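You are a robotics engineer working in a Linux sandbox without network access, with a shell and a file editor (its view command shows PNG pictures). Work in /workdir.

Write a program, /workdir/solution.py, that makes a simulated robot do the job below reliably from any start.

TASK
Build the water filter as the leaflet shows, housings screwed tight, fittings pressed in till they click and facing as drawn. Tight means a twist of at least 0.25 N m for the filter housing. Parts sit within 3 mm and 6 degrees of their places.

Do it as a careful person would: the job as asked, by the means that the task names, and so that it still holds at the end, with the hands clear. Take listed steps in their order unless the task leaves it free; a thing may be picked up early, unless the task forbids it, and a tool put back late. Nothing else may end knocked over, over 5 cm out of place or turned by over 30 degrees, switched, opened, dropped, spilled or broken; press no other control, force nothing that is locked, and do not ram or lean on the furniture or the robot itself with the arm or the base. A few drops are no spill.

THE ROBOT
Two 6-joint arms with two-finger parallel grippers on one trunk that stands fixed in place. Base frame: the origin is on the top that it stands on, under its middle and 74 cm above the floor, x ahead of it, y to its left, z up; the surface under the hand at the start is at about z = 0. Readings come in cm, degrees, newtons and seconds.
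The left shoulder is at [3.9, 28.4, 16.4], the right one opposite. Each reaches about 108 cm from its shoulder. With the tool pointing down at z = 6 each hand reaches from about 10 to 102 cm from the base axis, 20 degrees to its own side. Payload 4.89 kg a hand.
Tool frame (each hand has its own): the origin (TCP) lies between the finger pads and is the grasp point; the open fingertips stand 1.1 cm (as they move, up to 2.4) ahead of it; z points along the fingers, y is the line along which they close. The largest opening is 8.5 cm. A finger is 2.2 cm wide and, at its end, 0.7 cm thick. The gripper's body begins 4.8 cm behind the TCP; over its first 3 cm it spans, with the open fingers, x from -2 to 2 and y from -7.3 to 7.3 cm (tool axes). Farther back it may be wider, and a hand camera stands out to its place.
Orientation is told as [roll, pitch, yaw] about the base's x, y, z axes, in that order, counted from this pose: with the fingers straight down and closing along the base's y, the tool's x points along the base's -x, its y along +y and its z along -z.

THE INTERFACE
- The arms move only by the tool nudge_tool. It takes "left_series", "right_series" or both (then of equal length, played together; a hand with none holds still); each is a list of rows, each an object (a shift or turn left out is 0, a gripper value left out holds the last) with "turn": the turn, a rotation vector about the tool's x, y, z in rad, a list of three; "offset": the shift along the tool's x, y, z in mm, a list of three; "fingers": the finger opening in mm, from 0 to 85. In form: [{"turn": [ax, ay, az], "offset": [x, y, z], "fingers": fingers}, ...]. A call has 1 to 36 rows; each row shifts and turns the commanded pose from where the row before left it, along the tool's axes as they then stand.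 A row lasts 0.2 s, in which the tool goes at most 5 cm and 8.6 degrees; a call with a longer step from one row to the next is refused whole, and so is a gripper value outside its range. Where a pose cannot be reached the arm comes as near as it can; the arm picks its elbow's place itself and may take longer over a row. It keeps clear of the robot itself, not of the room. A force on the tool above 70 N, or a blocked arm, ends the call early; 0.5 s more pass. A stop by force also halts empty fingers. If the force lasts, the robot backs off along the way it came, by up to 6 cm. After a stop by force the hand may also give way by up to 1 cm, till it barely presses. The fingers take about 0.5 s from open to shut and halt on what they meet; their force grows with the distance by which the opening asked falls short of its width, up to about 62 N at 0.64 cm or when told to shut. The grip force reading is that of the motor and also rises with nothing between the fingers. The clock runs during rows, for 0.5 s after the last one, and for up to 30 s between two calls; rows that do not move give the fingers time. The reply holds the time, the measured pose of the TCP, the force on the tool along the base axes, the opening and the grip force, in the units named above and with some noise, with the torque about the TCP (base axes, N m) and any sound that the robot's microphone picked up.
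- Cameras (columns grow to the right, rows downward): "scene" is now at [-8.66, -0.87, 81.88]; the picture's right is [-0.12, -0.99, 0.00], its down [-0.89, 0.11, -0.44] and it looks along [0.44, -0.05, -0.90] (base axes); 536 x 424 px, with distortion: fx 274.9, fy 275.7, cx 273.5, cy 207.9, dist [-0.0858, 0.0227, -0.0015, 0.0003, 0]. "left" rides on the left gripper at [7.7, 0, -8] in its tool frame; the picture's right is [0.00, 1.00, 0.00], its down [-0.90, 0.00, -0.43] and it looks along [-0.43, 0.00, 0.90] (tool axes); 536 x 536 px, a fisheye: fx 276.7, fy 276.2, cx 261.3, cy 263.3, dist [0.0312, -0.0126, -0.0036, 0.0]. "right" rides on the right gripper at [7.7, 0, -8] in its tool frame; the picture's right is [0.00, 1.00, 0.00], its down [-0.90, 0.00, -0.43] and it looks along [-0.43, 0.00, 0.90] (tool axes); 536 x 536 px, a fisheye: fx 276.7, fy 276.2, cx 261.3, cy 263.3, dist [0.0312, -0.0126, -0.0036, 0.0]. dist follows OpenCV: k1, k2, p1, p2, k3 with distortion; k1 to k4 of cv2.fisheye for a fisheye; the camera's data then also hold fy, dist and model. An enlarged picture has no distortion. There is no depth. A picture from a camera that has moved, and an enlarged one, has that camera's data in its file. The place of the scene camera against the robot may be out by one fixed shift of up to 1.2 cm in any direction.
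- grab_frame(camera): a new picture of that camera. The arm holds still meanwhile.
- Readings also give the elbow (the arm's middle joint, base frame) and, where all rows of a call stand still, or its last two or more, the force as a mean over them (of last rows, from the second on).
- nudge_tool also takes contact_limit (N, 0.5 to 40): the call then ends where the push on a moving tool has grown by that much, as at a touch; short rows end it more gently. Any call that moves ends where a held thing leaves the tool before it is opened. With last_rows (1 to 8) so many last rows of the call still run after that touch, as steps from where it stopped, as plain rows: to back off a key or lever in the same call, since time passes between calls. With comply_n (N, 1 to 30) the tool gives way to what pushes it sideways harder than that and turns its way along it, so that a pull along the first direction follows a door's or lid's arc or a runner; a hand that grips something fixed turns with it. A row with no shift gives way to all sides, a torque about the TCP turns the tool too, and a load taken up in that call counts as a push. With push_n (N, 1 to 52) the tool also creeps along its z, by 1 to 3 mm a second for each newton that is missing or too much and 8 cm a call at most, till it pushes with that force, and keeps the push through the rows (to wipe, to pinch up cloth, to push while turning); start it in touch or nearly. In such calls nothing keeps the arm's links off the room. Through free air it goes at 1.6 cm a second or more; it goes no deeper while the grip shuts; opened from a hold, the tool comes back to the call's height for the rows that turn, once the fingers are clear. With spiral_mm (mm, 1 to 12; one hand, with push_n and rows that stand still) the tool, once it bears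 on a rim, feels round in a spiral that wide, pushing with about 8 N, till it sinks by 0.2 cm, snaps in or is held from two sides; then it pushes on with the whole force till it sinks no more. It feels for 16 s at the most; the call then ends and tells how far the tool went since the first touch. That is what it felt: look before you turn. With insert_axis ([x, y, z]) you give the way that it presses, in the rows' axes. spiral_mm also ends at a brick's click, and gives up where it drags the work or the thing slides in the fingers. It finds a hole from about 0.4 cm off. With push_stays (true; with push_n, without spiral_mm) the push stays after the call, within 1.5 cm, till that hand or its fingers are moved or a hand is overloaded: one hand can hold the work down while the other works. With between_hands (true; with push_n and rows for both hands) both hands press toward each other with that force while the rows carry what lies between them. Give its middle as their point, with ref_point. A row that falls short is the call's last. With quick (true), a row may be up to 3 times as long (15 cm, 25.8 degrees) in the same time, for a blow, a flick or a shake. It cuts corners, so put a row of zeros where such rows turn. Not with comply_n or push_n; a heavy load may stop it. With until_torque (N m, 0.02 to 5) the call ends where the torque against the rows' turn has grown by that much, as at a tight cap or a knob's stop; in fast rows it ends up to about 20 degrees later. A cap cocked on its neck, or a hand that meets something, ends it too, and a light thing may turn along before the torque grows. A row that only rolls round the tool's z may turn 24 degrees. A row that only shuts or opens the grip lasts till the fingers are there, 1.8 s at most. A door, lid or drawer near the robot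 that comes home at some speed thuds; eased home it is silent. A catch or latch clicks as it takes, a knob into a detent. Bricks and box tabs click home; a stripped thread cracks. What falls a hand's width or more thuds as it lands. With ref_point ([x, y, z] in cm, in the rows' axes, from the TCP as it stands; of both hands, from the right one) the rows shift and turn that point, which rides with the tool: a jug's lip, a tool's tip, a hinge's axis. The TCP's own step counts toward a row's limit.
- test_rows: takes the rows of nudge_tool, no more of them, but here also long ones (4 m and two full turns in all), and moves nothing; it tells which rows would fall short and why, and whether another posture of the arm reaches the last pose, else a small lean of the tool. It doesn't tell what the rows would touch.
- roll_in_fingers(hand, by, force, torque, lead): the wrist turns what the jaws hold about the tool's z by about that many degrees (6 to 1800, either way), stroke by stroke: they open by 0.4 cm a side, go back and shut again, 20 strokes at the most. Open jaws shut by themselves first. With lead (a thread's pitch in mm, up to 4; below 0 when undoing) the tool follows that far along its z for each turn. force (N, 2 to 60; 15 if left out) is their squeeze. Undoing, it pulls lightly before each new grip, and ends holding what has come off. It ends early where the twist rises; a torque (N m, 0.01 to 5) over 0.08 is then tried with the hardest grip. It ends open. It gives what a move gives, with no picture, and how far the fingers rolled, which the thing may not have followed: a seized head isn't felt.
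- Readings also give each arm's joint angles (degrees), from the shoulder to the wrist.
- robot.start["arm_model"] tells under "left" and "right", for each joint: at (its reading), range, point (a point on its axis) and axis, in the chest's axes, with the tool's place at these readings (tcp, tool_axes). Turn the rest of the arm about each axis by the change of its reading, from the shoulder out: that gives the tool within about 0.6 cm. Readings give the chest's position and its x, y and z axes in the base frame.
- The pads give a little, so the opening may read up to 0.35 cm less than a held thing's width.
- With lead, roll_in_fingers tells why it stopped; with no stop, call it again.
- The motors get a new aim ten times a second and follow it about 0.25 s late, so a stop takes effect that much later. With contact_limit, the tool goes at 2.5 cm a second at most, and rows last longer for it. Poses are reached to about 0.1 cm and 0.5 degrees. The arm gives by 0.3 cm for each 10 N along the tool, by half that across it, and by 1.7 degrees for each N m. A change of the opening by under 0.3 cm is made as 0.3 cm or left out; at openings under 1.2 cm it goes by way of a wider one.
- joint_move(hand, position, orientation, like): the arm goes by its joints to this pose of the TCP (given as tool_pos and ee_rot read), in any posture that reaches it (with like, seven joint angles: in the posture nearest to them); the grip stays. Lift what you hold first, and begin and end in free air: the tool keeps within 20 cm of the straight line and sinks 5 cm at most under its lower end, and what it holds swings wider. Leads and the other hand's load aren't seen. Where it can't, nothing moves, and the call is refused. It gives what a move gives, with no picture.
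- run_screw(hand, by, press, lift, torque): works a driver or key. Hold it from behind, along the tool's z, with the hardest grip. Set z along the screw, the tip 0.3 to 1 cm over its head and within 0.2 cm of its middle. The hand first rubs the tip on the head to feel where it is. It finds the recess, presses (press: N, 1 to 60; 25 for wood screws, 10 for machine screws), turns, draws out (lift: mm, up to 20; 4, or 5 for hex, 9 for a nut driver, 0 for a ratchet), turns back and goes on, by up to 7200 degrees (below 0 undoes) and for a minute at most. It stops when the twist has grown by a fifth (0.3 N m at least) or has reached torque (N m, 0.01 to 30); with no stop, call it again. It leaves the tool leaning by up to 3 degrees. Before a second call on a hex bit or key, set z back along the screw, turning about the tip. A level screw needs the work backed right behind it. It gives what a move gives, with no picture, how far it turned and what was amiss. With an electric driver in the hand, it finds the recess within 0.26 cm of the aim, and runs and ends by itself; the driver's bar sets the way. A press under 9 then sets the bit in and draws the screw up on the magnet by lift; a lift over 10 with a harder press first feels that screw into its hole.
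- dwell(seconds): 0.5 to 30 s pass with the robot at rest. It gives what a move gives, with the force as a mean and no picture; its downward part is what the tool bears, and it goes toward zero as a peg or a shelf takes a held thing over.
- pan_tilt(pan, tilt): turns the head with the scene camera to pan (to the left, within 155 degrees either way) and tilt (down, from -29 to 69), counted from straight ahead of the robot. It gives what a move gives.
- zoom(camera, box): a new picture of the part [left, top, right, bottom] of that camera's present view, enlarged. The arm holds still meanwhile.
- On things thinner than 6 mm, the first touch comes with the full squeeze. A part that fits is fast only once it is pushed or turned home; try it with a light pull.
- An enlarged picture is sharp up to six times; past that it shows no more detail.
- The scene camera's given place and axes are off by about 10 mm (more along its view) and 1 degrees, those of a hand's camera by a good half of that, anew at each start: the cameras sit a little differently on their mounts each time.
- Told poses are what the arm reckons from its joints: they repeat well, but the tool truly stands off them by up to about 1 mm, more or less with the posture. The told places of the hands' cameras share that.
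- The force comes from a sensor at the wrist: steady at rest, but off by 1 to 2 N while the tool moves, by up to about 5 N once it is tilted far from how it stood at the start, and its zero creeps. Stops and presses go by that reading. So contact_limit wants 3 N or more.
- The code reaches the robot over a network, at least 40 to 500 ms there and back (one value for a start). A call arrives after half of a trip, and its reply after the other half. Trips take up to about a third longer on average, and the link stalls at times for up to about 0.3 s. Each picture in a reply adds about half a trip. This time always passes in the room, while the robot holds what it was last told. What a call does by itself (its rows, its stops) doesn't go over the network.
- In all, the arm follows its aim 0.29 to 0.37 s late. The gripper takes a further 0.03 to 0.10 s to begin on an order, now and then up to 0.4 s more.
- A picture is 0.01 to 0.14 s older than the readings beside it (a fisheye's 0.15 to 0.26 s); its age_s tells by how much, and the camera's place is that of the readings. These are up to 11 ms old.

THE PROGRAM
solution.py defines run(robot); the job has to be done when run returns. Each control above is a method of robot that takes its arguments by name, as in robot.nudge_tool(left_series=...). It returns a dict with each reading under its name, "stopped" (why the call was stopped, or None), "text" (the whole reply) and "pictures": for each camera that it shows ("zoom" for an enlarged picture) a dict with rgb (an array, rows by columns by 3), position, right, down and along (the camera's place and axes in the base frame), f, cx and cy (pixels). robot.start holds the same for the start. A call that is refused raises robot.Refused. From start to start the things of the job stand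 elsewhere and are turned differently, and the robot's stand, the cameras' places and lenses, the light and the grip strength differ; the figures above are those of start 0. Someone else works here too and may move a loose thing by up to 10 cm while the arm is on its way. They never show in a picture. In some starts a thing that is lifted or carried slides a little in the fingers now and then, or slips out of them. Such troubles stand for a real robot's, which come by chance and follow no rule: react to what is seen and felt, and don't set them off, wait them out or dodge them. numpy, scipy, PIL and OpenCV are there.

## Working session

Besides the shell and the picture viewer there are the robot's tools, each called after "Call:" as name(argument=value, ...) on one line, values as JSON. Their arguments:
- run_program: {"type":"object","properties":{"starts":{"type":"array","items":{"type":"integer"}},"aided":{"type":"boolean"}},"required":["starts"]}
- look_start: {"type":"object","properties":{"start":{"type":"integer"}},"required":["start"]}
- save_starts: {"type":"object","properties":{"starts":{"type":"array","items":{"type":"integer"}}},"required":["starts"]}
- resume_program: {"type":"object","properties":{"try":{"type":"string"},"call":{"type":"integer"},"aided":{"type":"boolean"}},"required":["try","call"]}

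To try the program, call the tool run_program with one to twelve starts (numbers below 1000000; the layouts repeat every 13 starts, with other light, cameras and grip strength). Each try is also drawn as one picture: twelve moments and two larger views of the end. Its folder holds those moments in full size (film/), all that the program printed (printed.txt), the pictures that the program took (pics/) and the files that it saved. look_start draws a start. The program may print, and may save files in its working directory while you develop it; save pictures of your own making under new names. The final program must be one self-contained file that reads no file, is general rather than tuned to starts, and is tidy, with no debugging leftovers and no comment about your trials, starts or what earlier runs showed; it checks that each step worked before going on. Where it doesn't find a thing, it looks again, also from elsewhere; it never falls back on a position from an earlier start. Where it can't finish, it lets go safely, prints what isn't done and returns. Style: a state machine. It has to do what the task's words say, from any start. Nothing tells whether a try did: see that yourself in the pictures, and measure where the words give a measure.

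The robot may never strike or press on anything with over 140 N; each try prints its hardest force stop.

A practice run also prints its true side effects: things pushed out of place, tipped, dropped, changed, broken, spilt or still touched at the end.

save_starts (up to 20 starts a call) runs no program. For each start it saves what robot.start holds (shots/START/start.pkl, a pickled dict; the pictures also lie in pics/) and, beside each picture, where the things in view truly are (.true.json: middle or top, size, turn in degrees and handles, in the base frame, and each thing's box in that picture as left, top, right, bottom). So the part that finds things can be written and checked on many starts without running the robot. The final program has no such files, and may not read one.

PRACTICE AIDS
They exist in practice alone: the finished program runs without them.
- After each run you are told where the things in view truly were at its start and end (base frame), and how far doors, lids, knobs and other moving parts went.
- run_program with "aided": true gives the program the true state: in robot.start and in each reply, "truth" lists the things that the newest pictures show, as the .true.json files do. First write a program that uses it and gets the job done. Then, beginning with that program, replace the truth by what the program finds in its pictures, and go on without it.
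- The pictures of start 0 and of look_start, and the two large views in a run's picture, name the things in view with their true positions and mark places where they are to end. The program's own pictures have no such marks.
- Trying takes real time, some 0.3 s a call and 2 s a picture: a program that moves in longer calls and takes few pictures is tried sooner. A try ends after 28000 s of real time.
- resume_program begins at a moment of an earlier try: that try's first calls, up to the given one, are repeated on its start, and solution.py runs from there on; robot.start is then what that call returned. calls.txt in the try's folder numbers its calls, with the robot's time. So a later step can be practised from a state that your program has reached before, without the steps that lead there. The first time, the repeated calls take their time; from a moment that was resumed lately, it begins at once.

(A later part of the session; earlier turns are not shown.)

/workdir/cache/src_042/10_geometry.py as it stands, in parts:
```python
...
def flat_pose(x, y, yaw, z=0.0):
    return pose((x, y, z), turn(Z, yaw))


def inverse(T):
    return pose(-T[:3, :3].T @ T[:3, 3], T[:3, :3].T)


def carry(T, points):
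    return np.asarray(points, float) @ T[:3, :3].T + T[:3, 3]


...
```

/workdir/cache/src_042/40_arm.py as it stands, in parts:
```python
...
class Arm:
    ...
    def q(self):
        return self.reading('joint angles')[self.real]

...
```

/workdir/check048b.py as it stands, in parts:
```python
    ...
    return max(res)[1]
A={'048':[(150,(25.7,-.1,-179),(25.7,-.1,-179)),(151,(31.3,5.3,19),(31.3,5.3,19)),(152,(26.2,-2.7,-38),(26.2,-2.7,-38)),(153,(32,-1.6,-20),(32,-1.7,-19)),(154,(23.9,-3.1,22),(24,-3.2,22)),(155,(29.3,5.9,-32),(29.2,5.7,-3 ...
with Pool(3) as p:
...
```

View /workdir/v/end.png

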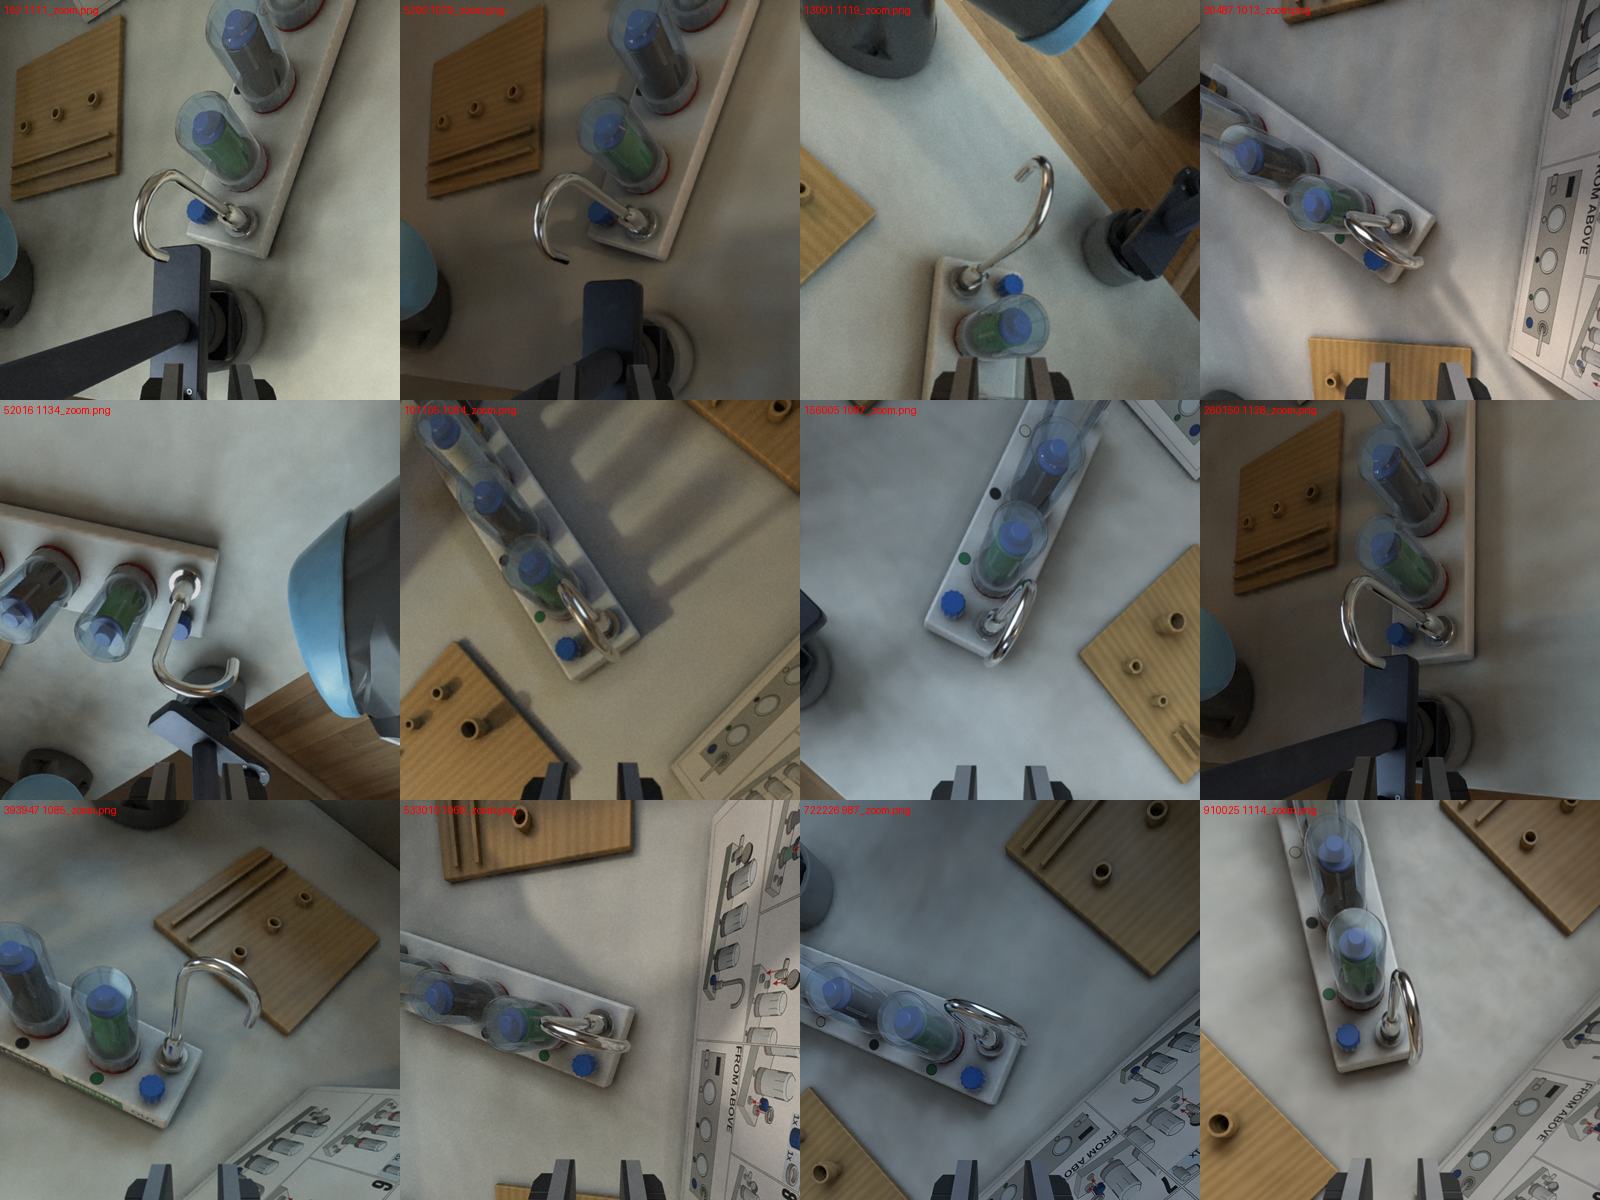

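```bash
cd /workdir && cat > check051.py <<'E'
import numpy as np, solution as S
D={162:((25.2,-6.2,161),[(17.2,-3.4),(25.2,-6.2),(33.3,-9)],[(33.2,-8.9),(25.1,-6.2),(17.1,-3.5)],[(17.2,-3.5),(33.2,-8.9),(25.1,-6.2)],[(33.2,-9),(25.2,-6.2),(17.1,-3.5)],(11,-3.4),(40.5,-8.9,161),(37.9,-13.1,160)),
5200:((28.3,-3.2,160),[(20.3,-.4),(28.3,-3.3),(36.3,-6.2)],[(36.3,-6.1),(28.3,-3.2),(20.3,-.3)],[(20.3,-.4),(36.3,-6.1),(28.3,-3.2)],[(28.3,-3.2),(36.3,-6.1),(20.3,-.3)],(14.2,-.3),(43.5,-6.2,159),(40.9,-10.4,160)),
13001:((31.7,-1.3,-141),[(25.1,-6.7),(31.7,-1.4),(38.3,4)],[(38.3,4.1),(31.6,-1.2),(25,-6.6)],[(31.7,-1.3),(25.1,-6.7),(38.2,4)],[(31.7,-1.3),(25,-6.6),(38.3,4.1)],(21.8,-11.9),(42.1,10.2,-141),(44.3,5.8,-141)),
30487:((27.9,-1.3,-36),[(34.9,-6.4),(28,-1.4),(21.1,3.6)],[(21.1,3.7),(27.9,-1.3),(34.8,-6.3)],[(21.1,3.7),(34.9,-6.4),(27.9,-1.3)],[(34.8,-6.3),(27.9,-1.3),(21.1,3.7)],(40.6,-8.1),(14.1,5.7,-37),(17.8,9,-36)),
52016:((25.3,-2.3,-146),[(18.3,-7.1),(25.4,-2.4),(32.5,2.3)],[(32.4,2.4),(25.3,-2.3),(18.2,-7)],[(32.4,2.4),(25.3,-2.3),(18.3,-7)],[(25.3,-2.3),(32.4,2.4),(18.3,-7)],(14.6,-11.8),(36.8,8.2,-146),(38.6,3.6,-146)),
101105:((25.6,-7.5,-11),[(33.9,-9.2),(17.3,-5.8),(25.6,-7.5)],[(17.2,-5.9),(25.5,-7.5),(33.9,-9.1)],[(33.9,-9.1),(25.6,-7.4),(17.3,-5.9)],[(17.2,-5.9),(33.9,-9.1),(25.6,-7.5)],(40,-8.2),(10.1,-6.9,-11),(12,-2.4,-11)),
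156005:((32,-5.8,-160),[(24,-8.8),(32,-5.9),(40,-2.9)],[(40,-2.9),(32,-5.8),(24,-8.7)],[(24,-8.8),(39.9,-3),(32,-5.9)],[(40,-2.9),(32,-5.8),(24,-8.8)],(19.3,-12.7),(45.5,1.8,-160),(46.2,-3.1,-160)),
260150:((25.7,-.2,-179),[(17.1,-.4),(34.3,-.1),(25.8,-.2)],[(34.2,0),(25.7,-.1),(17.2,-.3)],[(34.2,.1),(25.7,-.1),(17.2,-.3)],[(25.7,-.2),(34.2,0),(17.2,-.3)],(11.4,-2.4),(41,2.5,-179),(40,-2.3,-179)),
393947:((31.2,5.3,20),[(39.3,8.2),(31.3,5.3),(23.3,2.4)],[(23.2,2.5),(31.2,5.4),(39.2,8.3)],[(39.2,8.3),(23.3,2.4),(31.2,5.3)],[(39.2,8.2),(23.2,2.4),(31.2,5.3)],(44,12.1),(17.6,-2.2,19),(17,2.7,21)),
533010:((32,-1.7,-19),[(32.1,-1.8),(40.1,-4.6),(24,1.1)],[(24,1.2),(32,-1.7),(39.9,-4.6)],[(23.9,1.1),(31.9,-1.7),(40,-4.6)],[(32,-1.7),(24,1.1),(40,-4.6)],(46.1,-4.7),(16.7,1.1,-20),(19.3,5.3,-19)),
722226:((23.8,-3.2,22),[(31.7,0),(23.8,-3.1),(15.9,-6.4)],[(15.9,-6.3),(23.8,-3.1),(31.6,0)],[(23.8,-3.1),(31.7,0),(16,-6.3)],[(23.8,-3.2),(15.9,-6.3),(31.7,0)],(36.3,4),(10.4,-11.1,22),(9.6,-6.3,22)),
910025:((29.2,5.7,-32),[(29.2,5.7),(36.5,1.2),(22,10.2)],[(22,10.3),(29.2,5.8),(36.4,1.3)],[(29.3,5.8),(22,10.2),(36.4,1.3)],[(22,10.2),(36.5,1.3),(29.2,5.7)],(42.5,-.1),(14.9,11.7,-31),(18.3,15.3,-31))}
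for st,(b,g,c,p,h,col,el,ga) in D.items():
    B=S.flat_pose(*b); loc=lambda q:S.carry(S.inverse(B),(q[0],q[1],0))[:2]
    seats=np.array([(-8.5,0),(0,0),(8.5,0)])
    worst=lambda L:np.linalg.norm(np.array(sorted(map(tuple,map(loc,L))))-seats,axis=1).max()
    print('%6d gask %.2f cart %.2f plug %.2f hous %.2f collar %.2f elbow %.2f/%+d gauge %.2f/%+d'%(st,worst(g),np.linalg.norm(np.array([loc(q) for q in c])-seats,axis=1).max(),worst(p),worst(h),np.linalg.norm(loc(col)-(14.3,2)),np.linalg.norm(loc(el)-(-15.34,-2.4)),el[2]-b[2],np.linalg.norm(loc(ga)-(-14.3,2.4)),ga[2]-b[2]))
E
python3 check051.py
python3 - <<'E'
s=open('/workdir/check048b.py').read()
add="A={'051':[(162,(25.2,-6.2,161),(25.2,-6.2,161)),(5200,(28.4,-3.1,160),(28.3,-3.2,160)),(13001,(31.8,-1.1,-142),(31.7,-1.3,-141)),(30487,(28.1,-1.3,-36),(27.9,-1.3,-36)),(52016,(25.4,-2.2,-146),(25.3,-2.3,-146)),(101105,(25.6,-7.5,-11),(25.6,-7.5,-11)),(156005,(32.2,-5.8,-160),(32,-5.8,-160)),(260150,(25.7,-.1,-179),(25.7,-.2,-179)),(393947,(31.3,5.3,19),(31.2,5.3,20)),(533010,(32,-1.6,-20),(32,-1.7,-19)),(722226,(23.9,-3.1,22),(23.8,-3.2,22)),(910025,(29.3,5.9,-32),(29.2,5.7,-32))],'048':"
if "'051'" not in s: open('/workdir/check048b.py','w').write(s.replace("A={'048':",add))
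E
OMP_NUM_THREADS=1 python3 check048b.py 051
```

```text
   162 gask 0.07 cart 0.10 plug 0.10 hous 0.09 collar 0.05 elbow 0.03/+0 gauge 0.05/-1
  5200 gask 0.11 cart 0.01 plug 0.11 hous 0.01 collar 0.11 elbow 0.04/-1 gauge 0.06/+0
 13001 gask 0.10 cart 0.14 plug 0.12 hous 0.11 collar 0.06 elbow 0.02/+0 gauge 0.04/+0
 30487 gask 0.16 cart 0.08 plug 0.16 hous 0.08 collar 0.05 elbow 0.08/-1 gauge 0.07/+0
 52016 gask 0.22 cart 0.08 plug 0.08 hous 0.08 collar 0.16 elbow 0.14/+0 gauge 0.15/+0
101105 gask 0.09 cart 0.10 plug 0.10 hous 0.06 collar 0.07 elbow 0.03/+0 gauge 0.03/+0
156005 gask 0.10 cart 0.01 plug 0.14 hous 0.09 collar 0.14 elbow 0.14/+0 gauge 0.09/+0
260150 gask 0.11 cart 0.10 plug 0.15 hous 0.05 collar 0.06 elbow 0.03/+0 gauge 0.06/+0
393947 gask 0.11 cart 0.11 plug 0.09 hous 0.01 collar 0.06 elbow 0.01/-1 gauge 0.07/+1
533010 gask 0.15 cart 0.19 plug 0.14 hous 0.14 collar 0.25 elbow 0.08/-1 gauge 0.08/+0
722226 gask 0.10 cart 0.10 plug 0.12 hous 0.09 collar 0.01 elbow 0.10/+0 gauge 0.05/+0
910025 gask 0.09 cart 0.10 plug 0.14 hous 0.14 collar 0.14 elbow 0.10/+1 gauge 0.05/+1
162 right cal 0.82 base 0.68 (yaw vs truth +0.0) | spout fit 0.83 off 0.27 dz -0.12 yaw -0.5 tilt 0.6 | knob off 0.23 dz -0.09
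5200 right cal 0.79 base 0.63 (yaw vs truth -0.4) | spout fit 0.75 off 0.15 dz +0.02 yaw +4.1 tilt 0.3 | knob off 0.20 dz -0.21
13001 right cal 0.77 base 0.74 (yaw vs truth -0.2) | spout fit 0.69 off 0.24 dz +0.00 yaw +0.6 tilt 0.5 | knob off 0.16 dz -0.12
30487 right cal 0.80 base 0.72 (yaw vs truth +0.7) | spout fit 0.79 off 0.18 dz +0.04 yaw -1.4 tilt 1.5 | knob off 0.04 dz -0.09
52016 right cal 0.84 base 0.70 (yaw vs truth +0.0) | spout fit 0.86 off 0.12 dz -0.04 yaw -0.5 tilt 0.1 | knob off 0.17 dz -0.06
101105 right cal 0.77 base 0.62 (yaw vs truth -0.1) | spout fit 0.79 off 0.16 dz +0.05 yaw +0.8 tilt 0.6 | knob off 0.14 dz -0.07
156005 right cal 0.80 base 0.71 (yaw vs truth -1.0) | spout fit 0.83 off 0.21 dz +0.19 yaw +1.9 tilt 0.1 | knob off 0.25 dz -0.05
260150 right cal 0.82 base 0.62 (yaw vs truth -0.2) | spout fit 0.78 off 0.06 dz +0.07 yaw +0.9 tilt 1.1 | knob off 0.27 dz -0.15
393947 right cal 0.81 base 0.66 (yaw vs truth -0.1) | spout fit 0.79 off 0.12 dz +0.00 yaw -0.1 tilt 0.2 | knob off 0.12 dz -0.01
533010 right cal 0.84 base 0.65 (yaw vs truth -0.3) | spout fit 0.79 off 0.16 dz -0.28 yaw +0.1 tilt 0.2 | knob off 0.13 dz +0.08
722226 right cal 0.82 base 0.78 (yaw vs truth -0.2) | spout fit 0.78 off 0.12 dz +0.05 yaw +0.3 tilt 0.5 | knob off 0.15 dz -0.01
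910025 right cal 0.81 base 0.77 (yaw vs truth +0.4) | spout fit 0.79 off 0.16 dz -0.09 yaw +0.4 tilt 0.8 | knob off 0.10 dz -0.09
```

```bash
cd /workdir && for d in runs/048_start* runs/051_start*; do grep -v "The filter is built" $d/printed.txt | sed "s#^#${d##*start}: #" | cut -c1-130; done; echo; grep -l "The filter is built" runs/048_start*/printed.txt runs/051_start*/printed.txt | wc -l; tail -n 3 solution.py; awk '{ if (length($0) > m) m = length($0) } END { print "longest line", m }' solution.py
```

```text
150: plug at the black dot: the part is no longer where it was
152: gasket at the green dot: the part has slipped out
152: plug at the green dot: the part is no longer where it was
155: gasket at the white dot: the move ended early: stopped in row 3 (left hand): the held thing left the tool; the commanded pose
156: plug at the white dot: the part is no longer where it was
158: gasket at the white dot: the move ended early: stopped in row 1 (left hand): the held thing left the tool; the commanded pose
160: elbow: the hand met something while taking aim
101105: gasket at the white dot: the part met something on its way down
156005: gauge: the part is no longer where it was
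162: gasket at the green dot: the part has slipped out
162: housing at the black dot: the part met something on its way down
260150: elbow: the move ended early: stopped in row 12 (right hand): the held thing left the tool; the commanded pose is now the m
30487: green cartridge at the green dot: the part is no longer where it was
910025: plug at the white dot: the part is no longer where it was
910025: elbow: the move ended early: stopped in row 3 (right hand): the held thing left the tool; the commanded pose is now the me

24

def run(robot):
    Builder(robot).run()
longest line 136
```

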